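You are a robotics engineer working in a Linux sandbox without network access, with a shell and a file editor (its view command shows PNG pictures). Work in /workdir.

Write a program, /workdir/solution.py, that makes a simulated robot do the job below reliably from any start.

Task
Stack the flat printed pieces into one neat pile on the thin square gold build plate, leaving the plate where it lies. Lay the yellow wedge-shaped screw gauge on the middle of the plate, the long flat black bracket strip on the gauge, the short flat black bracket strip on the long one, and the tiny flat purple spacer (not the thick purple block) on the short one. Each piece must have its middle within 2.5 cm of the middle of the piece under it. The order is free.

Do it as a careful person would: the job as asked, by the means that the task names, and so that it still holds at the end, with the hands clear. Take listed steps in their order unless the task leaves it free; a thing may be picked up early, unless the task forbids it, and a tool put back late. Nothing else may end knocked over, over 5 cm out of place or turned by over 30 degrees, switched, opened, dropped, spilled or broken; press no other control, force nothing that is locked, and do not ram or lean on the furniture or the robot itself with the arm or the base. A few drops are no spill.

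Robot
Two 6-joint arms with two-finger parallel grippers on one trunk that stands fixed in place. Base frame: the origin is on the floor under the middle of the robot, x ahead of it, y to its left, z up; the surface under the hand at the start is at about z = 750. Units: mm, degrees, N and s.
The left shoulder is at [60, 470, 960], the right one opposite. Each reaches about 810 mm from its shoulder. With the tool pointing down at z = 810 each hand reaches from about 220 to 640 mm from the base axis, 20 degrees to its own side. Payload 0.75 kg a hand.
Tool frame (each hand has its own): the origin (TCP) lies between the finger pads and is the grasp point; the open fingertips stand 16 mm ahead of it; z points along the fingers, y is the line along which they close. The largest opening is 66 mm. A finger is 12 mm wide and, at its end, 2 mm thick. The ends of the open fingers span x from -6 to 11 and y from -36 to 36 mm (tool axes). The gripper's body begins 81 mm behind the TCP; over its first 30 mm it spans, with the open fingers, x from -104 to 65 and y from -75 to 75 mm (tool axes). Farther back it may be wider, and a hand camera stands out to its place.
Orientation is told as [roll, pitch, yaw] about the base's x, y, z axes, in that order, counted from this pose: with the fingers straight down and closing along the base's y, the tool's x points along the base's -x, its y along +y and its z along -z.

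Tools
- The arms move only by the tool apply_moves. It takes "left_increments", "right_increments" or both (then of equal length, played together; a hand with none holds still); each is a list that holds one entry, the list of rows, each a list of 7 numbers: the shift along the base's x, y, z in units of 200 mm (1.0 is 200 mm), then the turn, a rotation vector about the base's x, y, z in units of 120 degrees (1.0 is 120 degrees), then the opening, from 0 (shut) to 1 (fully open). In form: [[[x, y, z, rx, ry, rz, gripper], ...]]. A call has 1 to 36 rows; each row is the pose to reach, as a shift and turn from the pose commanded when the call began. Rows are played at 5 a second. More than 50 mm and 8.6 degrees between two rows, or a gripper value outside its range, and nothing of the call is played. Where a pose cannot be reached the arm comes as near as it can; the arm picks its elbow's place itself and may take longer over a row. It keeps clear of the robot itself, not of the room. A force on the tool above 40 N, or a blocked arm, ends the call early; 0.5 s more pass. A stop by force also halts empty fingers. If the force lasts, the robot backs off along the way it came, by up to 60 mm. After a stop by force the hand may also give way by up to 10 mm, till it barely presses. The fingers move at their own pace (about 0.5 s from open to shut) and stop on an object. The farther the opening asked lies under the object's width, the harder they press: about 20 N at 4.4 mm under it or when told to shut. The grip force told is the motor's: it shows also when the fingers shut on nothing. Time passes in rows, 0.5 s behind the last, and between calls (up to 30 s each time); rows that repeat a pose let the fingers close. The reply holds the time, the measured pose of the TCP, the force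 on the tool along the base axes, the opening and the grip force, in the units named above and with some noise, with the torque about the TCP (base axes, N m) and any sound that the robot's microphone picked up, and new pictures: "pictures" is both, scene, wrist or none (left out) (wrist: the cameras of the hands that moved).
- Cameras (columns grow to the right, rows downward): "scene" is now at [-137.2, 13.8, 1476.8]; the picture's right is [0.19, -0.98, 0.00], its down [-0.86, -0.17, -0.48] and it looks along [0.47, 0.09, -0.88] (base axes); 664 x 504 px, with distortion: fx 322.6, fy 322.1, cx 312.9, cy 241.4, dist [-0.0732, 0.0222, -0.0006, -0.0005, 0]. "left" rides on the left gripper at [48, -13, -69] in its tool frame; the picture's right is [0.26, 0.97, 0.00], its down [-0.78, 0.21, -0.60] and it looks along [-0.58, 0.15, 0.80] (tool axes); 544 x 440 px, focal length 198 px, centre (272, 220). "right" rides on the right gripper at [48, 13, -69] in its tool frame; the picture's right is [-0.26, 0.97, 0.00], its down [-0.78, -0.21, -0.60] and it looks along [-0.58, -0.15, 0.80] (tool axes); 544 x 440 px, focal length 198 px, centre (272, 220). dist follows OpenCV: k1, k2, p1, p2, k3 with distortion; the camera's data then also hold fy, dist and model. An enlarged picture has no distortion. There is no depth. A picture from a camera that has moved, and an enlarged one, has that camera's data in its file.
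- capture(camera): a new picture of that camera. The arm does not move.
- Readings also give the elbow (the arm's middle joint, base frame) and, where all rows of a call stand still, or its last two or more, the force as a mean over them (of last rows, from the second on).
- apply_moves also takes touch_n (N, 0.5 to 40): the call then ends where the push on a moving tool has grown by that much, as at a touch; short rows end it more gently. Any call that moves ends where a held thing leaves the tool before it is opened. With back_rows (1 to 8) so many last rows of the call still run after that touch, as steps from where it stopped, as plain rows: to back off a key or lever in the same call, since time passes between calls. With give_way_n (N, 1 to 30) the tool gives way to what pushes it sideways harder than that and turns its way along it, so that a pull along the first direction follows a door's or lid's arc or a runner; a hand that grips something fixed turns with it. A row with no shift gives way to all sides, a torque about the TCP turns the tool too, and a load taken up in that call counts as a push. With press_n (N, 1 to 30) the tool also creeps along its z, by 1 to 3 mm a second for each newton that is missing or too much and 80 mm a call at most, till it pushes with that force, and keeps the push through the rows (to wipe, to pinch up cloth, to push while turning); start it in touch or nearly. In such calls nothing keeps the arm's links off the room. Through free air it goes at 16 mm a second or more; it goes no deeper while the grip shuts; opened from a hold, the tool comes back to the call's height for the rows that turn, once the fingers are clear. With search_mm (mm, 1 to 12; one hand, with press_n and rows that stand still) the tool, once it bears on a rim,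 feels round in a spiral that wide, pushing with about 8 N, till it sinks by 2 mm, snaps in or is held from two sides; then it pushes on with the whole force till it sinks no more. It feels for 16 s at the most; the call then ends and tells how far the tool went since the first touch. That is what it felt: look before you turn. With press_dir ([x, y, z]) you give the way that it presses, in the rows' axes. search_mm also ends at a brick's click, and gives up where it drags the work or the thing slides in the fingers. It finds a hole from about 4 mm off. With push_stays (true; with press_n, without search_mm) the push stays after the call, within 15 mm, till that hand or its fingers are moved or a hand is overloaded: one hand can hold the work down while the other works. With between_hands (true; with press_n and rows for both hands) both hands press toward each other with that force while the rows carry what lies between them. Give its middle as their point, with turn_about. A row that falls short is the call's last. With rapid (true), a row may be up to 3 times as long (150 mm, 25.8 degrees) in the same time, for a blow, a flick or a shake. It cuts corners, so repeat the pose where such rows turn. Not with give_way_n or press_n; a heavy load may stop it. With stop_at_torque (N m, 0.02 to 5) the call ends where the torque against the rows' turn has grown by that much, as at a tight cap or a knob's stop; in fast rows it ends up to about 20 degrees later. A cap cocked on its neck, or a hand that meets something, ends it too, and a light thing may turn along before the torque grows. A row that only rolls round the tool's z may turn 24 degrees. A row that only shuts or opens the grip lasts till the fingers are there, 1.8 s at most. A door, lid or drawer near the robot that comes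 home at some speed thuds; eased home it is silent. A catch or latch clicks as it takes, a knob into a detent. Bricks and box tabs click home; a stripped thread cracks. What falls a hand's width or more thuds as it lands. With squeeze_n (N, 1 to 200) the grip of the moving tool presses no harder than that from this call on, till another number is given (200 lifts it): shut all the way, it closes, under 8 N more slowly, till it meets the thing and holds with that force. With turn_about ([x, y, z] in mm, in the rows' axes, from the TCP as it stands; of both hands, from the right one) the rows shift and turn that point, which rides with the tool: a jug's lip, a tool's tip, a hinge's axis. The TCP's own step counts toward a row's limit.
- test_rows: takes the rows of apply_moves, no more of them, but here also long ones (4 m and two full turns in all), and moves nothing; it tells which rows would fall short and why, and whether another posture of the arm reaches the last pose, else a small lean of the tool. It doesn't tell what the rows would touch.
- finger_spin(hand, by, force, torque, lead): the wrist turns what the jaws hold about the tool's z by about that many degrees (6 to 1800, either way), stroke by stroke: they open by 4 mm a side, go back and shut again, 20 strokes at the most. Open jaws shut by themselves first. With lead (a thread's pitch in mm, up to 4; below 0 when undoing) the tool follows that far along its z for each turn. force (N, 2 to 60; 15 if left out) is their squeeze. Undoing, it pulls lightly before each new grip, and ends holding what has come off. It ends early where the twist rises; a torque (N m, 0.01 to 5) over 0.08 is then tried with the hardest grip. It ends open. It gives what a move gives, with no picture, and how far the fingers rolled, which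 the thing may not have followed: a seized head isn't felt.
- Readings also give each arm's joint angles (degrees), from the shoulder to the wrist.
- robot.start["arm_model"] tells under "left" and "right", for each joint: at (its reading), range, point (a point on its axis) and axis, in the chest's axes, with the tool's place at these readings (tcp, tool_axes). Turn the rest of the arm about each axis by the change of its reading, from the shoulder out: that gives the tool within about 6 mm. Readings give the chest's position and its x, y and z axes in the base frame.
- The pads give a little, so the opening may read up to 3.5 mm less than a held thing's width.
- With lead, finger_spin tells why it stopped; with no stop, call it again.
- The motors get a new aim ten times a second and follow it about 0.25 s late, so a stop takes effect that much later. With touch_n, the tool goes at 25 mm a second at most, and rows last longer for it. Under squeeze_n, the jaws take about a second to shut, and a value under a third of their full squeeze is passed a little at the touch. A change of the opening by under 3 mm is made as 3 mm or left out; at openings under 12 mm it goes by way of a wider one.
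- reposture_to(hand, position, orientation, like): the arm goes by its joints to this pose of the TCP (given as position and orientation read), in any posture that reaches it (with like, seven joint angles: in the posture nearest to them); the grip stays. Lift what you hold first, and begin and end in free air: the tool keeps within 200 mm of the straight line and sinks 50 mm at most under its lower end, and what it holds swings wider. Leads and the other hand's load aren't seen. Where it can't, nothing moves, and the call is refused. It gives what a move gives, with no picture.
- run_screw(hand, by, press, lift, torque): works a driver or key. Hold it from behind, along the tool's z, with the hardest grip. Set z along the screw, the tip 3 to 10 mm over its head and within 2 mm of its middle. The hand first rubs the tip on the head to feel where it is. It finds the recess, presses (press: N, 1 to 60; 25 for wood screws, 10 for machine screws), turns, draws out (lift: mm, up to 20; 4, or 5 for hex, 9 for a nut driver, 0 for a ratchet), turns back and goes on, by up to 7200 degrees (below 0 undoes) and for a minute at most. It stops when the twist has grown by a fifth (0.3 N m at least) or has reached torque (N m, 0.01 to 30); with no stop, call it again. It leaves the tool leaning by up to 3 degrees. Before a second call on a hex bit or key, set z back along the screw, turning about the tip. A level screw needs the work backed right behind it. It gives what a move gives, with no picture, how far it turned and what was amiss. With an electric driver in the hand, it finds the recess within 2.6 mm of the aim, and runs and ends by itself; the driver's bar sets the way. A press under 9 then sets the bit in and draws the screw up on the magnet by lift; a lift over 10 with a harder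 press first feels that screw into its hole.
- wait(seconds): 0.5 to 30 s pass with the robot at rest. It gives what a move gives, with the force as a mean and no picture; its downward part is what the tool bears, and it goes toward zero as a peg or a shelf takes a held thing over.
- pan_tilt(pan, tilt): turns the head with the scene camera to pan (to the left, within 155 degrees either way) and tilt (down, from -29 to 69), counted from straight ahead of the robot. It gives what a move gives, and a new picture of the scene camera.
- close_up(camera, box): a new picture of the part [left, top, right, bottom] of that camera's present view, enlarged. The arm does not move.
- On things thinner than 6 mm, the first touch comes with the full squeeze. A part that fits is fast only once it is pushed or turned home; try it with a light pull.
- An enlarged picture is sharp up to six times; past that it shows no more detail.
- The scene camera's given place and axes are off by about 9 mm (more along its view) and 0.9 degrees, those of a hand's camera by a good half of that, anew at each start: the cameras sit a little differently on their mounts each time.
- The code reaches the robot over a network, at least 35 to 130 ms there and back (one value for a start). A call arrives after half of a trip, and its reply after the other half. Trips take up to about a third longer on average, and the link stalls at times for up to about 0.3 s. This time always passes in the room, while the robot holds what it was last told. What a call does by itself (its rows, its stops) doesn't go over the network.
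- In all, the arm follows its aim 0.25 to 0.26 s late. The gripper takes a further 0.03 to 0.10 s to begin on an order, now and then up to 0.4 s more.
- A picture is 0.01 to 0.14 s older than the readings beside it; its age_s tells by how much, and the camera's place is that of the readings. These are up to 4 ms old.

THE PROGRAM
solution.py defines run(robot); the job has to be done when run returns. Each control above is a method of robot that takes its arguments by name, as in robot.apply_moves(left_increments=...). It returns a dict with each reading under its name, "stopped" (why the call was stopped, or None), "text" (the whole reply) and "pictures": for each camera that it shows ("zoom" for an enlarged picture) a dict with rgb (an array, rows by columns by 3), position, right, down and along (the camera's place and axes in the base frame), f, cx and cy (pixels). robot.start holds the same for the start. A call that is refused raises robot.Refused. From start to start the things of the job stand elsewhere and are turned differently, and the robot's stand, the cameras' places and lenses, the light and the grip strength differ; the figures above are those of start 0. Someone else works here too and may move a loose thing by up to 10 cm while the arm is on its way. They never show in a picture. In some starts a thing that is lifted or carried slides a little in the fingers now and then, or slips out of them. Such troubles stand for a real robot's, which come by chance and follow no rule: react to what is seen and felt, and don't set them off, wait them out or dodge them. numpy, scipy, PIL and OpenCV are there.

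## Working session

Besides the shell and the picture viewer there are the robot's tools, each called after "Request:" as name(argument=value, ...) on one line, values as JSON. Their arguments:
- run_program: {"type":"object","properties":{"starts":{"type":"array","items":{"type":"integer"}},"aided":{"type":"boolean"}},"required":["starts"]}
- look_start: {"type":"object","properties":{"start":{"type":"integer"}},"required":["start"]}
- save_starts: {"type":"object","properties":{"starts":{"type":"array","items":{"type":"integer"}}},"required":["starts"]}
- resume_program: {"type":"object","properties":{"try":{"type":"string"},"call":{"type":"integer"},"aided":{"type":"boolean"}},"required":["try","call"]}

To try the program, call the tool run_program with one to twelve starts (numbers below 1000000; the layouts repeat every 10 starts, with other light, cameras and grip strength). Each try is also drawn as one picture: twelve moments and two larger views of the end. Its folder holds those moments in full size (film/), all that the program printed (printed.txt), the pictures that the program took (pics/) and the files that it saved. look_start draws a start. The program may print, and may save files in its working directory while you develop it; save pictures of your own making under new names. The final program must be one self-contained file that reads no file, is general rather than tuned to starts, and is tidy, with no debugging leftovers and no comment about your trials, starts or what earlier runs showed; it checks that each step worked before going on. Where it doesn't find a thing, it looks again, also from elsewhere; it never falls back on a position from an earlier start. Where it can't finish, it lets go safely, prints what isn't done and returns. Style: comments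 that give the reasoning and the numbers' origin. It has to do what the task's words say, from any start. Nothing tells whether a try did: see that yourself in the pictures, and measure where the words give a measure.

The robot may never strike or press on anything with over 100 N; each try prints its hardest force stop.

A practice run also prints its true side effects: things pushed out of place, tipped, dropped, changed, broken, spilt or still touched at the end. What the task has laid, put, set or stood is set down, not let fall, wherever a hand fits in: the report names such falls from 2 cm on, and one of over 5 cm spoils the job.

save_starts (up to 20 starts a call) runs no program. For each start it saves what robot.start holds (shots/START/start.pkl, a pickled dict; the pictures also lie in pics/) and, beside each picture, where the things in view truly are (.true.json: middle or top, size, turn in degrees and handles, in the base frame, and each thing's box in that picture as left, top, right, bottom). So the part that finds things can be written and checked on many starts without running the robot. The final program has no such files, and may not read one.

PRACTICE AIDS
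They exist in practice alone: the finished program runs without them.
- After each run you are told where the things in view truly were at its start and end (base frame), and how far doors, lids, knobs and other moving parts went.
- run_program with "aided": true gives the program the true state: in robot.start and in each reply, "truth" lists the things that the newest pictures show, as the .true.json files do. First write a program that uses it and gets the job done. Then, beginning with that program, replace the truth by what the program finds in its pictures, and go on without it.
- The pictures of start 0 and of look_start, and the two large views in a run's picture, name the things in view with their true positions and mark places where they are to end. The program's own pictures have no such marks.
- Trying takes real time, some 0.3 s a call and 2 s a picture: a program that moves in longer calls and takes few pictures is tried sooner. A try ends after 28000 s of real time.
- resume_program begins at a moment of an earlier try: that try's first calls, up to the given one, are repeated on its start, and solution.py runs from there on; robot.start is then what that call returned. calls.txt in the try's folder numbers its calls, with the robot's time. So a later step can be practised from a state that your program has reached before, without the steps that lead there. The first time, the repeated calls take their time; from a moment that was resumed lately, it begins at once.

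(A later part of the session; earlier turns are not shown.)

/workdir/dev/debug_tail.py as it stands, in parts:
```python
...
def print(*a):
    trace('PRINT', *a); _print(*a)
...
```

```bash
sed -n 760,1150p /workdir/solution.py
```

```text
        self.take_reply(self.robot.reposture_to(hand=self.side, position=tcp.tolist(),
                                                orientation=orientation.tolist(),
                                                like=list(self.reading("joint angles"))))
        self.command = tcp, axes

    def play(self, commands):
        """Send TCP poses as rows, in as many calls as they need."""
        self.parked = False
        for first in range(0, len(commands), 36):
            batch = commands[first:first + 36]
            tcp, axes = self.command
            rows = [[*((to_tcp - tcp) / 200), *(turn_between(axes, to_axes) / 120),
                     self.grip / FULL_OPENING] for to_tcp, to_axes in batch]
            self.take_reply(self.robot.apply_moves(**{f"{self.side}_increments": [rows]}, squeeze_n=self.squeeze))
            self.command = batch[-1]
            tcp, axes = self.read_pose()
            if self.reply["stopped"]:
                self.command = tcp, axes
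                raise Trouble(f"the {self.side} arm was stopped: {self.reply['stopped']}")
            # Sag and friction account for up to 40 mm and 4 degrees.
            if (np.linalg.norm(tcp - self.command[0]) > 70
                    or np.linalg.norm(turn_between(axes, self.command[1])) > 12):
                self.command_outright(tcp + 15 * UP, axes)
                raise Trouble(f"the {self.side} arm falls short of its aim")

    def move(self, tips, axes=None, stride=25.0):
        """Take the fingertips along a straight line, `stride` mm a row.

        The line starts where the hand truly is, and each joint is led by as
        much as it trails, so a second call makes up what the first one missed.
        """
        start, start_axes = self.pose()
        axes = start_axes if axes is None else axes
        # The last joint cannot turn all the way round, so the swing may have to go the long way.
        swing = (self.twist(hand_spot(tips, axes)) - self.twist(hand_spot(start, start_axes))
                 + wrap(self.direction_to(tips) - self.direction_to(start))) * UP
        tilt = turn_between(start_axes, turn(-swing) @ axes)
        count = int(max(np.linalg.norm(tips - start) / stride, np.linalg.norm([swing, tilt]) / 5)) + 1
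        angles = first_angles = self.angles
        lead = self.lead
        sag = self.inverse(*self.command, angles) - lead - angles
        commands = []
        for share in np.arange(1, count + 1) / count:
            row_axes = turn(share * swing) @ turn(share * tilt) @ start_axes
            row_tcp = start + share * (tips - start) - row_axes @ TIPS
            change = self.inverse(row_tcp, row_axes, angles + self.offsets) - self.offsets - angles
            angles = angles + change
            # A joint that turns back is led across its slack within a few times
            # its own travel: at once on a long move, warily on a small correction.
            lead = np.clip(lead + 2 * change, -SLACK, SLACK)
            commands.append(self.forward(angles + sag + lead)[:2])
        if np.any((angles < self.limits[:, 0]) | (angles > self.limits[:, 1])):
            raise Trouble(f"a joint of the {self.side} arm would be at its end")
        self.play(commands + commands[-1:])
        # A joint that has just turned is at the end of its slack.
        turned = self.angles - first_angles
        self.lead = np.clip(lead + angles - self.angles, -SLACK, SLACK)
        at_end = (np.abs(turned) > 0.2) & (turned * change > 0)
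        self.lead[at_end] = (np.sign(turned) * SLACK)[at_end]

    def rise_to(self, z):
        tips, _ = self.pose()
        if tips[2] < z - 5:
            self.move(at_height(tips[:2], z))

        """Open or shut on the spot; four rows let the fingers get there."""
        self.grip, self.squeeze = float(np.clip(opening, 0, FULL_OPENING)), FULL_SQUEEZE
        self.play([self.command] * 4)

    def come_close(self, tips, axes):
        """Lower the fingertips to about 4 mm over `tips`, and within 3 mm of it sideways.

        Each step makes up the last one's sideways miss.  That is not done any
        lower, where it could drag something: the hand goes up again instead.
        """
        for _ in range(4):
            for height in (14, 10, 7, 5.5, 4.5, 3.5):
                miss = self.pose()[0] - tips
                if miss[2] > height + 2.5 or miss[2] > 3 and np.linalg.norm(miss[:2]) > 1.2:
                    self.move(tips + min(height, miss[2] - 0.5) * UP, axes, stride=5)
                    # On the way down, friction alone reads as up to 9 N.
                    if self.reading("ft_force")[2] > 15:
                        raise Trouble(f"the {self.side} hand meets something over its aim")
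            if np.linalg.norm((self.pose()[0] - tips)[:2]) < 3:
                return
            self.move(self.pose()[0] + 14 * UP, stride=5)
        raise Trouble(f"the {self.side} hand does not come to rest over its aim")

    def touch_down(self, tips, axes):
        """Lower the fingertips onto what is expected at `tips`, and press lightly.

        The hand is in touch when it stops sinking and the force has grown over
        the friction's share, or, as a stretched arm gives by 1 mm for each
        newton, when it stays 4 mm behind.  Friction can hold it back as much,
        so it must stay farther behind the higher it still is.
        """
        self.come_close(tips, axes)
        # A correction may have turned the shoulder back, which would seem like a touch.
        angles = self.inverse(*self.command, self.angles)
        angles[1] += SLACK[1] - self.lead[1]
        self.lead[1] = SLACK[1]
        free_command = self.forward(angles)[:2]
        self.play([free_command] * 2)
        behind, friction = 0.0, max(self.reading("ft_force")[2], 4.0)
        while self.pose()[0][2] > tips[2] - 10:
            z = self.pose()[0][2]
            self.play([(self.command[0] - 1.2 * UP, self.command[1])] * 2)
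            sunk, force = z - self.pose()[0][2], self.reading("ft_force")[2]
            if sunk > 0.4:
                behind, friction, free_command = 0.0, min(force, friction + 0.5), self.command
                continue
            behind += 1.2 - sunk
            if behind > 4 + max(0, z - tips[2]) or force > friction + 3:
                # Back to the last command that still sank: fingers that shut under a push jolt.
                return self.play([free_command] * 2)
        raise Trouble(f"the {self.side} hand felt nothing under it")

    def lift_off(self):
        """After touch_down, come just clear, so that the fingers drag nothing.

        Friction keeps up the push till the shoulder has crossed its slack, so
        that joint alone is drawn back, in steps of 1 to 2 mm, till the hand has
        risen by the millimetre that fingertips and pieces give under the push.
        """
        z = self.pose()[0][2]
        angles = self.inverse(*self.command, self.angles)
        angles[1] -= 1.6 * SLACK[1]
        for _ in range(12):
            angles[1] -= 0.2
            self.play([self.forward(angles)[:2]])
            if self.pose()[0][2] > z + 0.9:
                break
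        self.lead[1] = -SLACK[1]

    def park(self):
        """High up at the arm's own side, out of the scene camera's view of the bench."""
        if self.parked:
            return
        tcp = np.array([300.0, 400.0 * self.outward, BENCH_Z + 250])
        self.rise_to(BENCH_Z + 90)
        self.move(tcp + FINGERS_DOWN @ TIPS, FINGERS_DOWN)
        self.command_outright(tcp, FINGERS_DOWN)
        self.parked = True


class Shot:
    """A hand camera's picture, with the joint angles and the opening at that moment."""

    def __init__(self, arm, data):
        self.arm, self.data = arm, balanced(data, arm.cast)
        self.angles, self.opening = arm.angles, arm.reading("gripper_width")
        told = Picture(data)
        tcp, axes, _ = arm.forward(self.angles)
        self.camera_place, self.camera_axes = (told.place - tcp) @ axes, axes.T @ told.axes

    def in_tool_frame(self, mount):
        return Picture(self.data, self.camera_place + mount[:3], turn(mount[3:]) @ self.camera_axes)

    def placed(self, angles, mount):
        """The picture in the base frame, for these true joint angles and this camera mount."""
        tcp, axes, _ = self.arm.forward(angles)
        local = self.in_tool_frame(mount)
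        return Picture(self.data, tcp + axes @ local.place, axes @ local.axes)

    def picture(self):
        """The picture as well placed as is known by now, with the fingers masked."""
        picture = self.placed(self.angles + self.arm.offsets, self.arm.mount)
        picture.hidden = self.in_tool_frame(self.arm.mount).without(finger_bodies(self.opening)).hidden
        return picture


# ---------------------------------------------------------------------------
# Calibration.  The hands lie several degrees from where they are read, which
# is too much for pinching a strip 2 mm thick.  Fixed offsets of the joints
# account for nearly all of it; they and the cameras' true mounts are found
# from views of the plate, whose size is known, and of the fingers against it.
# ---------------------------------------------------------------------------

# How far each unknown is expected to be off (after the task's figures).
PLATE_SPREAD = [60, 60, 20, 2]                   # x, y, yaw, bench height
OFFSET_SPREAD = [0.7, 0.5, 0.5, 2.0, 1.5, 3.0]   # shoulder to wrist
MOUNT_SPREAD = [5, 4, 6, 0.4, 0.4, 0.4]          # shift, turn
SCENE_SPREAD = [6, 6, 20, 0.8, 0.8, 0.8]         # in the camera's own axes


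def gold_image(picture, blur):
    return cv2.GaussianBlur(goldness(picture.rgb), (0, 0), blur)


def scene_picture(data, mount):
    told = Picture(data)
    return Picture(data, told.place + told.axes @ mount[:3], told.axes @ turn(mount[3:]))


def finger_edge_set(shot, part):
    """The fingers' edges in a close-up; `part` of the unknowns is the camera's mount."""
    points, directions = finger_edges(shot.opening)

    def where(unknowns):
        picture = shot.in_tool_frame(unknowns[part])
        return picture.project(points), picture.project(points + directions)

    picture = Picture(shot.data)
    return Edges(picture, gold_image(picture, 1.5), where, 2.0)


def plate_edge_set(picture, placed, reach):
    """The plate's rim in a picture; `placed` gives its camera for the unknowns."""
    def where(unknowns):
        spot, z, camera = Spot(*unknowns[:3]), unknowns[3] + PLATE.thickness, placed(unknowns)
        return [camera.project(at_height(to_bench(spot, points), z))
                for points in (PLATE.rim, PLATE.rim + PLATE.rim_directions)]

    return Edges(picture, gold_image(picture, 0.8), where, reach)


def find_mount(finger_shots):
    """The camera's mount from close-ups of the fingers over the plate.

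    It may be off by more than a finger's width, so all shifts are tried first
    for the one with gold outside the fingers' edges and dark inside.
    """
    edge_sets = [finger_edge_set(shot, slice(0, 6)) for shot in finger_shots]
    shifts = np.array(list(itertools.product(np.arange(-16, 16.1, 1.0), repeat=3)))
    contrast = 0
    for shot, edges in zip(finger_shots, edge_sets):
        normals = edge_normals(*edges.where(np.zeros(6)))[::2]
        points = finger_edges(shot.opening)[0][::2]
        pixels = shot.in_tool_frame(np.zeros(6)).project(points - shifts[:, None])
        outer, inner = (ndimage.map_coordinates(edges.image, (pixels + aside * normals).T[::-1],
                                                order=0, mode="nearest") for aside in (-6, 6))
        contrast = contrast + np.clip(outer - inner, -40, 40).sum(axis=0)
    start = np.concatenate([shifts[contrast.argmax()], np.zeros(3)])
    mount, tally = fit_edges(edge_sets, start, np.zeros(6), np.array(MOUNT_SPREAD), (8, 6, 4, 3, 3))
    if tally[:, 1].sum() < 0.6 * len(edge_sets) * len(finger_edges(0)[0]):
        raise Trouble("the fingers were not made out against the plate")
    return mount


def calibrate(arms, plate_shots, finger_shots, scene_views, plate):
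    """Fit everything at once.  Sets the arms' offsets and mounts, and returns
    the plate's spot, the bench's height and the scene camera's mount."""
    spread = np.concatenate([PLATE_SPREAD, SCENE_SPREAD] + [OFFSET_SPREAD + MOUNT_SPREAD] * len(arms))
    start = np.zeros(len(spread))
    edge_sets = [plate_edge_set(Picture(data), lambda values, data=data: scene_picture(data, values[4:10]), 2.5)
                 for data in scene_views]
    parts = {arm: (slice(10 + 12 * index, 16 + 12 * index), slice(16 + 12 * index, 22 + 12 * index))
             for index, arm in enumerate(arms)}
    for arm, (offsets, mount) in parts.items():
        start[mount] = arm.mount
        edge_sets += [finger_edge_set(shot, mount) for shot in finger_shots[arm]]
        edge_sets += [plate_edge_set(shot.picture(), lambda values, shot=shot, offsets=offsets, mount=mount:
                                     shot.placed(shot.angles + values[offsets], values[mount]), 1.0)
                      for shot in plate_shots[arm]]
    # The plate is so nearly square that the first guess may be a quarter turn out.
    for quarter in (0, 90, -90, 180):
        expected = np.zeros(len(spread))
        expected[:4] = start[:4] = plate.x, plate.y, plate.yaw + quarter, BENCH_Z
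        found, tally = fit_edges(edge_sets, start, expected, spread, (36, 28, 20, 14, 9, 6, 4, 3, 3, 3))
        if tally[:, 1].sum() > 0.7 * tally[:, 0].sum():
            for arm, (offsets, mount) in parts.items():
                arm.offsets, arm.mount = found[offsets], found[mount]
            return Spot(*found[:3]), found[3], found[4:10]
    raise Trouble("the views of the plate do not agree")


# ---------------------------------------------------------------------------
# The job.
# ---------------------------------------------------------------------------

# Heights of the fingertips over what they are going for.
LOOK_HEIGHT = 75.0       # the hand camera takes in all that is within 10 cm
HOVER_HEIGHT = 22.0      # over a complete pile (15 mm), with room for the arm's sag
CARRY_HEIGHT = 28.0      # over the bench; low, so that what slips does not fall far

# The part of the bench within the arms' reach, and six enlargements that cover it.
BENCH_MIDDLE, BENCH_REACH = np.array([400.0, 0.0]), np.array([220.0, 440.0])
TILES = list(itertools.product((290, 480), (280, 0, -280)))
TILE = rectangle(230, 310)

LEANS = range(0, 31, 3)  # leaning the fingers ahead gains about 4 mm of reach a degree
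MARGIN = 6.0             # how far beside a piece each finger comes down: twice the hand's miss
CARRY_SQUEEZE = 6        # N; ample for a few grams, and too little to shoot a slipping piece away
ROUNDS = 20              # each mishap takes one

# How a piece is to be moved: `yaws` are the hand's where it takes the piece and
# where it sets it down, and `aside` is the spot for it if that is not on the pile.
Grip = namedtuple("Grip", "thing arm hold lean yaws aside")


def combine(spot, inner):
    """The spot on the bench of something that lies at `inner` in the axes of `spot`."""
    return Spot(*to_bench(spot, middle(inner)), wrap(spot.yaw + inner.yaw))


def relative(spot, other):
    """Where `other` lies in the axes of `spot`."""
    return Spot(*to_own(spot, middle(other)), wrap(other.yaw - spot.yaw))


def distance(spot, other):
    return np.linalg.norm(middle(spot) - middle(other))


def support_of(thing):
    return PILE[PILE.index(thing) - 1]


def body_of(thing, spot, base_z):
    """The corners of a piece, a millimetre oversize."""
    outline = to_bench(spot, thing.outline + np.sign(thing.outline))
    return np.concatenate([at_height(outline, z) for z in (base_z, base_z + thing.thickness)])


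def least_lean(arm, hands, z):
    """The least lean with which an arm reaches all these spots, or infinity."""
    return next((lean for lean in LEANS if all(
        arm.overreach(at_height(middle(hand), z), tool_axes(hand.yaw, lean)) < 0 for hand in hands)), np.inf)


class Job:
    def __init__(self, robot):
        self.robot = robot
        self.arms = [Arm(robot, "left"), Arm(robot, "right")]
        self.bench_z = BENCH_Z
        self.scene_mount = np.zeros(6)
        self.scene_cast = colour_cast(robot.start["pictures"]["scene"])
        self.calibrated = False
        self.spots = {}          # where things were last seen
        self.order = list(PILE)  # as they may lie on each other: what was carried last is on top
        self.grip = None         # the grip last planned
        self.taken_at = None     # the pose in which it shut, till it lets go
        self.failed = []         # the grips that each round ended with
        self.missed = {}         # where a hand camera has looked for things in vain

    # -- what lies where

    def outline(self, thing):
        return to_bench(self.spots[thing], thing.outline)

    def tops(self, things):
        """Outline and height of each of these things, given from the bottom up."""
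        tops = []
        for thing in filter(self.spots.get, things):
            z = self.height_at(middle(self.spots[thing]), tops)
            tops.append((self.outline(thing), z + thing.thickness))
        return tops

    def height_at(self, point, tops):
        return max([self.bench_z] + [z for outline, z in tops if gap_to(outline, point) < 0])

    def base_z(self, thing, spot=None):
        """The height of what a thing lies on, or would lie on at another spot."""
        below = self.order[:self.order.index(thing)]
        return self.height_at(middle(spot or self.spots[thing]), self.tops(below))

    def ground(self, thing, spot, points):
        """The heights of all but this thing, at points that are given in the axes of a spot."""
        tops = self.tops([other for other in self.order if other is not thing])
        return np.array([self.height_at(point, tops) for point in to_bench(spot, points)])

    def above(self, thing):
        """The known pieces that would be on top if they overlapped this thing."""
        return list(filter(self.spots.get, self.order[self.order.index(thing) + 1:]))

    def uncovered(self, thing, pictures):
        """The pictures less all that may be hidden of this thing by other pieces."""
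        bodies = [body_of(other, self.spots[other], self.base_z(other)) for other in self.above(thing)]
        return [picture.without(bodies) for picture in pictures]

    def is_laid(self, thing):
        """Whether a piece lies along its support, safe from tipping and well within the task's 25 mm.

        The gauge's middle is open to 9 mm of doubt, which leaves 16.  A piece is
        held to less while another is still to go on it, so that it is not in doubt later.
        """
        support = support_of(thing)
        if thing not in self.spots or support not in self.spots or thing not in self.above(support):
            return False
        covered = any(overlap(self.outline(thing), self.outline(other)) for other in self.above(thing))
        off_middle, askew, inside = (16, 40, 0) if covered or thing is PILE[-1] else (13, 30, 2)
        place = relative(self.spots[support], self.spots[thing])
        return (np.linalg.norm(middle(place)) < off_middle and gap_to(support.outline, middle(place)) < -inside
                and (support is PLATE or abs(wrap(place.yaw - support.line, 180)) < askew))

    def still_to_lay(self):
        return list(itertools.dropwhile(self.is_laid, PILE[1:]))

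    def in_the_way(self, thing):
        """The loose pieces that lie on this one, where it is to go, or on one of those; from the top down."""
```

```bash
sed -n 1150,1550p /workdir/solution.py
```

```text
        """The loose pieces that lie on this one, where it is to go, or on one of those; from the top down."""
        goal, found = to_bench(self.goal(thing), thing.outline), []
        for other in filter(self.spots.get, sorted(self.still_to_lay(), key=self.order.index)):
            areas = [self.outline(lower) for lower in found]
            if other is not thing:
                areas += [goal, self.outline(thing)] if other in self.above(thing) else [goal]
            if any(overlap(self.outline(other), area) for area in areas):
                found.append(other)
        return found[::-1]

    # -- looking

    def clear_away(self, but=None):
        for arm in self.arms:
            if arm is not but:
                arm.park()

    def scene_views(self):
        """Enlargements of the whole bench, with the hands out of the way."""
        self.clear_away()
        whole = scene_picture(self.robot.pan_tilt(pan=0, tilt=56)["pictures"]["scene"], self.scene_mount)
        boxes = [whole.box_around(at_height(TILE + tile, self.bench_z)) for tile in TILES]
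        return [balanced(self.robot.close_up(camera="scene", box=box)["pictures"]["zoom"], self.scene_cast)
                for box in boxes]

    def view_plate(self, arm, plate):
        """Shots of the plate in four postures, between which every joint turns, and of the fingers."""
        yaw = arm.direction_to(middle(plate))

        def go(back, height, twist=0):
            axes = tool_axes(yaw + twist * arm.outward)
            tips = at_height(middle(plate) - back * heading(yaw), BENCH_Z + height)
            arm.move(arm.within_reach(tips, axes), axes)

        arm.set_grip(40)
        go(0, 165)
        plate_shots = [arm.shoot()]
        # The scene camera's guess may be 4 cm out; the fingers must come over the plate.
        # The camera is still degrees off, so the plate matches only about half as well as later.
        plate = best_of(PLATE.sightings([plate_shots[0].picture()], middle(plate), 150, BENCH_Z), 0.25)
        if not plate:
            raise Trouble(f"the {arm.side} hand does not see the plate")
        go(35, 55)
        plate_shots.append(arm.shoot())
        finger_shots = [arm.shoot_fingers()]
        arm.set_grip(20)
        finger_shots.append(arm.shoot_fingers())
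        arm.set_grip(FULL_OPENING)
        arm.mount = find_mount(finger_shots)
        for posture in ((0, 110, -50), (170, 130, 90)):
            go(*posture)
            plate_shots.append(arm.shoot())
        arm.park()
        return plate, plate_shots, finger_shots

    def calibrate(self, scene_views):
        pictures = [Picture(data) for data in scene_views]
        plate = (best_of(PLATE.sightings(pictures, BENCH_MIDDLE, BENCH_REACH, BENCH_Z), PLATE.sure)
                 or Spot(*BENCH_MIDDLE, 0))
        plate_shots, finger_shots = {}, {}
        for arm in self.arms:
            plate, plate_shots[arm], finger_shots[arm] = self.view_plate(arm, plate)
        plate, self.bench_z, self.scene_mount = calibrate(self.arms, plate_shots, finger_shots,
                                                          scene_views, plate)
        self.spots = {PLATE: plate}
        self.calibrated = True

    def find_again(self, thing, pictures, reach, yaw_reach=25.0, needed=0.6):
        """Look for a thing near where it was, and note where it is."""
        before = self.spots[thing]
        spot = best_of(thing.sightings(self.uncovered(thing, pictures), middle(before), reach,
                                       self.base_z(thing), before.yaw, yaw_reach, needed), thing.sure)
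        self.spots[thing] = spot or before
        return bool(spot)

    def find_anywhere(self, thing, pictures, centre=BENCH_MIDDLE, reach=BENCH_REACH):
        """Search coarsely, then judge each likely spot finely, at the height that the thing would have there.

        Each end of the long bracket is a near twin of the short one, holes and
        all.  So every part must be in view, and those ends are left out if known.
        """
        pictures, sightings = self.uncovered(thing, pictures), []
        for spot, _ in thing.sightings(pictures, centre, reach, self.bench_z):
            sightings += thing.sightings(pictures, middle(spot), 10, self.base_z(thing, spot), spot.yaw, 6)
        if thing is SHORT and LONG in self.spots:
            twins = [combine(self.spots[LONG], Spot(x, 0, 0)) for x in (-33, 33)]
            sightings = [sighting for sighting in sightings
                         if min(distance(sighting.spot, twin) for twin in twins) > 4]
        spot = best_of(sightings, max(thing.sure, SURE_ANYWHERE))
        if spot:
            self.spots[thing] = spot
        return bool(spot)

    def search_by_hand(self, thing):
        """Look over the bench with the hand cameras, which see what the scene camera cannot."""
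        for columns, arm in itertools.product(((70,), (220, 370)), self.arms):
            self.clear_away(but=arm)
            arm.grip = FULL_OPENING
            for y, x in itertools.product(columns, (280, 450)):
                point, axes = np.array([x, y * arm.outward]), tool_axes(0)
                arm.move(arm.within_reach(at_height(point + (40, 0), self.bench_z + 140), axes), axes)
                picture = arm.shoot(at_height(point + rectangle(280, 280), self.bench_z)).picture()
                if self.find_anywhere(thing, [picture], point, 100):
                    return True
        return False

    def survey(self):
        """Find the things with the hands clear, from the top down, so that what covers each is known."""
        views = self.scene_views()
        if not self.calibrated:
            self.calibrate(views)
        pictures = [scene_picture(data, self.scene_mount) for data in views]
        unmoved = []
        for thing in reversed(self.order):
            before = self.spots.get(thing)
            if before and self.find_again(thing, pictures, 12):
                if distance(before, self.spots[thing]) < 5:
                    unmoved.append(thing)
            elif not self.find_anywhere(thing, pictures):
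                if before and any(gap_to(self.outline(thing), middle(self.spots[other])) < 0 for other in unmoved):
                    # Too little of it shows, but it has not left from under a piece that has not moved.
                    unmoved.append(thing)
                elif not self.search_by_hand(thing):
                    self.spots.pop(thing, None)
        # Any other piece may yet turn up under one that is to be moved.
        for thing in (PLATE, self.order[-1], *self.still_to_lay()[:1]):
            if thing not in self.spots:
                raise Trouble(f"the {thing.name} is not to be seen")

    def look_at(self, arm, thing, reach):
        """Find a thing in an enlarged picture of the hand camera."""
        square = rectangle(2, 2) * (thing.radius + reach) + middle(self.spots[thing])
        return self.find_again(thing, [arm.shoot(at_height(square, self.base_z(thing))).picture()], reach)

    def doubt(self, thing):
        """A hand camera misses a thing, so the scene camera is to look for it.  If that has
        been done, and it was found in the same place, the hand is merely dazzled and may go on."""
        if thing not in self.missed or distance(self.missed[thing], self.spots[thing]) > 5:
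            self.missed[thing] = self.spots[thing]
            raise Trouble(f"the {thing.name} is not seen where it was")

    # -- planning

    def goal(self, thing):
        """Each piece is laid along the one under it.  The gauge sets that line: square
        to the plate, unless both arms reach the middle better at another angle."""
        support = support_of(thing)
        x, y, yaw = self.spots[support]
        if support is not PLATE:
            return Spot(x, y, yaw + support.line)

        def cost(angle):
            line = Spot(x, y, wrap(yaw + angle, 180))
            return (max(least_lean(arm, [line], self.bench_z) for arm in self.arms)
                    + abs(wrap(angle, 90)) / 15 + abs(line.yaw) / 100)

        return Spot(x, y, wrap(yaw + min(range(0, 180, 10), key=cost), 180) - thing.line)

    def holds(self, thing):
        """A piece's holds, with a cost added where the ground is uneven for the fingers."""
        spot = self.spots[thing]
        under, centre = (self.ground(thing, spot, points) for points in
                         (cells_within(thing.outline, 2), rectangle(4, 4)))
        # Unless its middle rests on the highest thing under it, it slopes down to the lowest.
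        underside = centre.min() if centre.min() > under.max() - 1.5 else under.min()
        for spot_on_it, width, cost in thing.holds:
            hand, opening = combine(spot, spot_on_it), width + 2 * MARGIN
            landing = self.ground(thing, hand, [(0, opening / 2 + 1), (0, -opening / 2 - 1)]).max()
            # Anything higher than the piece's underside keeps the fingers off it, and anything
            # higher than they land is taken with it.  The plate's edge of 1 mm can be borne.
            for miss in (0, 3):
                swept = rectangle(2 * (TIP_HALF_WIDTH + miss), (opening if width else FULL_OPENING) + 4 + 2 * miss)
                step = max(0, self.ground(thing, hand, cells_within(swept, 1.5)).max() - min(underside, landing))
                cost += 15 * step / thing.thickness + 3 * AWKWARD * (step > 1.5)
            if opening <= FULL_OPENING:
                yield Hold(spot_on_it, width, cost)

    def free_spots(self, thing, to_lay):
        """Spots on the plate with room for the fingers all round, clear of where `to_lay` is to go."""
        taken = [self.outline(other) for other in PILE[1:] if other is not thing and other in self.spots]
        taken.append(to_bench(self.goal(to_lay), to_lay.outline))
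        room = thing.outline + 2.5 * MARGIN * np.sign(thing.outline)
        # This ring lies halfway between the gauge's side and the plate's rim.
        ring = [combine(self.spots[PLATE], Spot(*(62 * heading(angle)), angle + 90)) for angle in range(0, 360, 20)]
        return [spot for spot in ring + [spot._replace(yaw=self.spots[thing].yaw) for spot in ring]
                if not any(overlap(to_bench(spot, room), outline) for outline in taken)]

    def grips(self, thing, hold, goal, aside):
        """The ways in which an arm can bring a piece to a goal by this hold, each with its cost.

        The lean is the same at both ends, so that the piece stays level.
        """
        for arm, flip, goal_flip in itertools.product(self.arms, (0, 180), (0, 180)):
            hand = hold.spot._replace(yaw=hold.spot.yaw + flip)
            ends = [combine(self.spots[thing], hand), combine(goal._replace(yaw=goal.yaw + goal_flip), hand)]
            twists, yaws = np.array([(arm.twist(end), end.yaw) for end in ends]).T
            # The last joint turns 175 degrees either way.
            lean = least_lean(arm, ends, self.bench_z) if np.abs(twists).max() < 160 else np.inf
            # The fingertips must come down on what the piece is to lie on.
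            if np.isinf(lean) or not aside and gap_to(self.outline(support_of(thing)), middle(ends[1])) > 0:
                continue
            cost = (hold.cost + lean + (np.abs(twists).sum() + np.ptp(twists)) / 40 - arm.outward * ends[0].y / 50
                    + abs(twists[0] - arm.twist(hand_spot(*arm.pose()))) / 200)
            # Fingers that lean toward the wedge's wide end ride up over its sides.
            if thing is GAUGE and not flip:
                cost += 4 * max(0, lean - 3)
            # What fails again and again is tried the other way round, with other views and shadows.
            cost += 1.5 * sum((np.abs(wrap(yaws - grip.yaws)) < 45).sum()
                              for grip in self.failed if (grip.thing, grip.arm) == (thing, arm))
            yield cost, Grip(thing, arm, hold._replace(spot=hand), lean, yaws, goal if aside else None)

    def plan_grip(self, thing, to_lay):
        """The best way to move a piece: onto the pile if it is the one to lay, else aside.

        The one to lay goes aside, too, if no good hold takes it straight to the
        pile.  That costs more each time, so that it does not go on for ever.
        """
        holds = sorted(self.holds(thing), key=lambda hold: hold.cost)
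        options = [option for hold in holds if thing is to_lay and hold.width
                   for option in self.grips(thing, hold, self.goal(thing), aside=False)]
        detour = 1.5 * AWKWARD * (1 + sum(grip.thing is thing and bool(grip.aside) for grip in self.failed))
        for hold in holds[:5]:
            for spot in self.free_spots(thing, to_lay) if hold.width else [self.spots[thing]]:
                options += [(cost + detour, grip) for cost, grip in self.grips(thing, hold, spot, aside=True)]
        if not options:
            raise Trouble(f"neither arm reaches both the {thing.name} and a place for it")
        return min(options, key=lambda option: option[0])[1]

    # -- handling

    def hand_pose(self, grip, spot, z):
        """Fingertips and tool axes that hold a piece at this spot, with its underside at z."""
        hand = combine(spot, grip.hold.spot)
        # A leaning finger's end edge touches with its rear corner.
        lift = TIP_HALF_WIDTH * np.sin(np.radians(grip.lean))
        return at_height(middle(hand), z + lift), tool_axes(hand.yaw, grip.lean)

    def as_brought(self, grip, goal):
        """A piece's goal, turned end for end if that is how the hand brings it."""
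        return min((goal, combine(goal, Spot(0, 0, 180))),
                   key=lambda spot: abs(wrap(spot.yaw + grip.hold.spot.yaw - grip.yaws[1])))

    def approach(self, thing, to_lay):
        """Come down over a piece in stages, looking at each, as it may be moved meanwhile."""
        grip, missed_from_near = None, False
        for _ in range(8):
            if not grip:
                # A long move may end 2 cm low, so each new grip starts from high up.
                grip = self.grip = self.plan_grip(thing, to_lay)
                height = LOOK_HEIGHT
            arm, before = grip.arm, self.spots[thing]
            self.clear_away(but=arm)
            tips, axes = self.hand_pose(grip, before, self.base_z(thing) + height)
            arm.rise_to(tips[2])
            arm.grip = FULL_OPENING if height == LOOK_HEIGHT else grip.hold.width + 2 * MARGIN
            if height == LOOK_HEIGHT:
                arm.move(arm.within_reach(tips, axes), axes)
                if not self.look_at(arm, thing, 25):
                    self.doubt(thing)
            else:
                arm.move(tips, axes, stride=15)
                if not self.look_at(arm, thing, 12) and not missed_from_near:
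                    # The fingers may hide it.  If it still shows from higher up, that will do.
                    height, missed_from_near = LOOK_HEIGHT, True
                    continue
            shift, twist = distance(before, self.spots[thing]), abs(wrap(before.yaw - self.spots[thing].yaw))
            if height == HOVER_HEIGHT and shift < 4 and twist < 8:
                return grip
            height = HOVER_HEIGHT
            # The cameras differ by up to 5 mm; any more, and the piece has been moved.
            if shift > 8 or twist > 15:
                grip = None
        raise Trouble(f"the {thing.name} does not stay in one place")

    def nudge(self, grip):
        """Push a piece that offers no hold along its length, by opening the fingers at its end."""
        arm, thing = grip.arm, grip.thing
        arm.set_grip(0)
        arm.touch_down(*self.hand_pose(grip, self.spots[thing], self.base_z(thing)))
        arm.lift_off()
        arm.set_grip(FULL_OPENING)
        arm.move(arm.pose()[0] + 15 * UP, stride=5)
        way = FULL_OPENING / 2 - 10
        self.spots[thing] = combine(self.spots[thing], Spot(-np.sign(grip.hold.spot.x) * way, 0, 0))

    def take(self, grip):
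        thing = grip.thing
        arm, base_z = grip.arm, self.base_z(thing)
        pose = self.hand_pose(grip, self.spots[thing], base_z)
        arm.touch_down(*pose)
        self.taken_at = pose
        arm.set_grip(0)
        arm.lift_off()
        # The pads give by up to 3.5 mm.
        if not -4.5 < arm.reading("gripper_width") - grip.hold.width < 3:
            self.open_and_rise(arm)
            raise Trouble(f"the fingers did not close on the {thing.name}")
        arm.squeeze = CARRY_SQUEEZE
        del self.spots[thing]
        self.order.sort(key=lambda other: other is thing)
        arm.move(at_height(pose[0][:2], max(self.bench_z + CARRY_HEIGHT, base_z + 15)), stride=8)
        self.check_hold(grip)

    def is_holding(self, grip):
        return grip.hold.width / 2 < grip.arm.reading("gripper_width")

    def check_hold(self, grip):
        if not self.is_holding(grip):
            raise Trouble(f"the {grip.thing.name} has slipped out")

    def look_before_laying(self, grip):
        """Hold the piece beside the pile and make sure that this is still in its place."""
        thing, arm, support = grip.thing, grip.arm, support_of(grip.thing)
        tips, axes = self.hand_pose(grip, self.as_brought(grip, self.goal(thing)), self.bench_z + CARRY_HEIGHT)
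        side = axes[:, 1] * np.sign(axes[:, 1] @ (arm.shoulder - tips))
        arm.move(arm.within_reach(tips + 32 * side - 10 * axes[:, 0] * (1, 1, 0), axes), axes)
        self.check_hold(grip)
        square = rectangle(2, 2) * (support.radius + 10) + middle(self.spots[support])
        held_at = combine(hand_spot(*arm.pose()), relative(grip.hold.spot, Spot(0, 0, 0)))
        carried = body_of(thing, held_at, arm.pose()[0][2] - 1)
        picture = arm.shoot(at_height(square, self.bench_z)).picture().without([carried])
        # From so low down a finger hides half of the pile.  That will do to confirm it, and
        # to aim at a narrow bracket; the plate and the gauge were measured better before.
        before = self.spots[support]
        if not self.find_again(support, [picture], 8, yaw_reach=6, needed=0.3):
            self.doubt(support)
        if not isinstance(support, Bracket):
            self.spots[support] = before

    def open_and_rise(self, arm):
        """Empty fingers stay shut: they may rest on a piece, and would flip it as they open."""
        opening = arm.reading("gripper_width")
        if opening > 3:
            arm.set_grip(opening + 12)
        self.taken_at = None
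        arm.move(arm.pose()[0] + 15 * UP, stride=5)

    def set_down(self, arm, tips, axes):
        """Lower a piece till it lies, let go of it there and draw the fingers up."""
        arm.move(at_height(tips[:2], max(arm.pose()[0][2], tips[2] + 14)), axes)
        arm.touch_down(tips, axes)
        arm.lift_off()
        self.open_and_rise(arm)

    def put(self, grip, goal):
        """Set a carried piece down at its goal and see where it has come to lie."""
        thing, arm, goal = grip.thing, grip.arm, self.as_brought(grip, goal)
        tips, axes = self.hand_pose(grip, goal, self.base_z(thing, goal))
        self.set_down(arm, tips, axes)
        self.spots[thing] = goal
        arm.grip = FULL_OPENING
        arm.move(arm.within_reach(tips + 45 * UP, axes), axes)
        if not self.look_at(arm, thing, 15):
            raise Trouble(f"the {thing.name} is not seen where it was set down")

    def lay(self, thing):
        """Add a piece to the pile.  What a mishap has left in its way is set aside first."""
        grip = self.approach([*self.in_the_way(thing), thing][0], thing)
        if not grip.hold.width:
            self.nudge(grip)
            raise Trouble(f"the {grip.thing.name} had to be nudged")
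        self.take(grip)
        if grip.aside:
            self.put(grip, grip.aside)
            raise Trouble(f"the {grip.thing.name} had to be set aside")
        self.look_before_laying(grip)
        self.put(grip, self.goal(thing))
        if not self.is_laid(thing):
            raise Trouble(f"the {thing.name} does not lie in the middle of the {support_of(thing).name}")

    def let_go(self):
        """After a mishap: put what is still held back where it came from, and lift the fingers clear."""
        if self.grip:
            self.failed.append(self.grip)
        if self.taken_at and self.is_holding(self.grip):
            self.set_down(self.grip.arm, *self.taken_at)
        self.grip = self.taken_at = None
        for arm in self.arms:
            if arm.grip == 0:
                # The opening does not tell empty fingers from a strip caught by its faces.
                arm.rise_to(self.bench_z + 15)
                arm.set_grip(20)
            arm.rise_to(self.bench_z + LOOK_HEIGHT)


def run(robot):
    job = Job(robot)
    # The last round only lets go and looks.
    for rounds_left in range(ROUNDS, -1, -1):
        try:
            job.let_go()
            job.survey()
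            if not job.still_to_lay():
                print("The pile is complete.")
                return
            if rounds_left:
                for thing in itertools.takewhile(job.spots.get, job.still_to_lay()):
                    job.lay(thing)
        except (Trouble, robot.Refused) as trouble:
            print(f"Taking a new look: {trouble}.")
    print("Not done. Still to be laid:", ", ".join(thing.name for thing in job.still_to_lay()))
```

```bash
cd /workdir && cat > dev/lint.py <<'EOF'
import ast,re,collections
src=open('/workdir/solution.py').read(); tree=ast.parse(src)
print('longest lines',sorted(((len(l),i+1) for i,l in enumerate(src.splitlines())),reverse=True)[:6])
for fn in ast.walk(tree):
    if isinstance(fn,ast.FunctionDef):
        st={n.id for n in ast.walk(fn) if isinstance(n,ast.Name) and isinstance(n.ctx,ast.Store)}
        ld={n.id for n in ast.walk(fn) if isinstance(n,ast.Name) and isinstance(n.ctx,ast.Load)}
        args={a.arg for a in fn.args.args}-{'self'}
        if st-ld-{'_'}: print('unused local',fn.name,st-ld-{'_'})
        if args-ld: print('unused arg',fn.name,args-ld)
words=collections.Counter(re.findall(r'[A-Za-z_]\w*',src))
for n in ast.walk(tree):
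    if isinstance(n,(ast.FunctionDef,ast.ClassDef)) and words[n.name]<2: print('unused def',n.name)
for n in tree.body:
    if isinstance(n,ast.Assign):
        for t in ast.walk(n.targets[0]):
            if isinstance(t,ast.Name) and words[t.id]<2: print('unused global',t.id)
attrs=collections.Counter((n.attr,type(n.ctx).__name__) for n in ast.walk(tree) if isinstance(n,ast.Attribute))
print('attrs never read',[a for (a,c) in attrs if c=='Store' and (a,'Load') not in attrs])
print(re.findall(r'.*(?:open\(|pickle|truth|trial|start \d|debug).*',src))
EOF
python3 dev/lint.py; cp solution.py dev/final_v1.py; ls runs | tail -3
```

```text
longest lines [(116, 1333), (115, 1321), (115, 1269), (114, 1351), (114, 773), (113, 1322)]
unused arg gold_or_not {'step', 'shown'}
unused arg purple {'step', 'shown'}
unused arg colourful {'step', 'shown'}
unused arg sightings {'yaw_reach', 'needed'}
unused def run
attrs never read []
[]
023_start57
023_start58
023_start59
```

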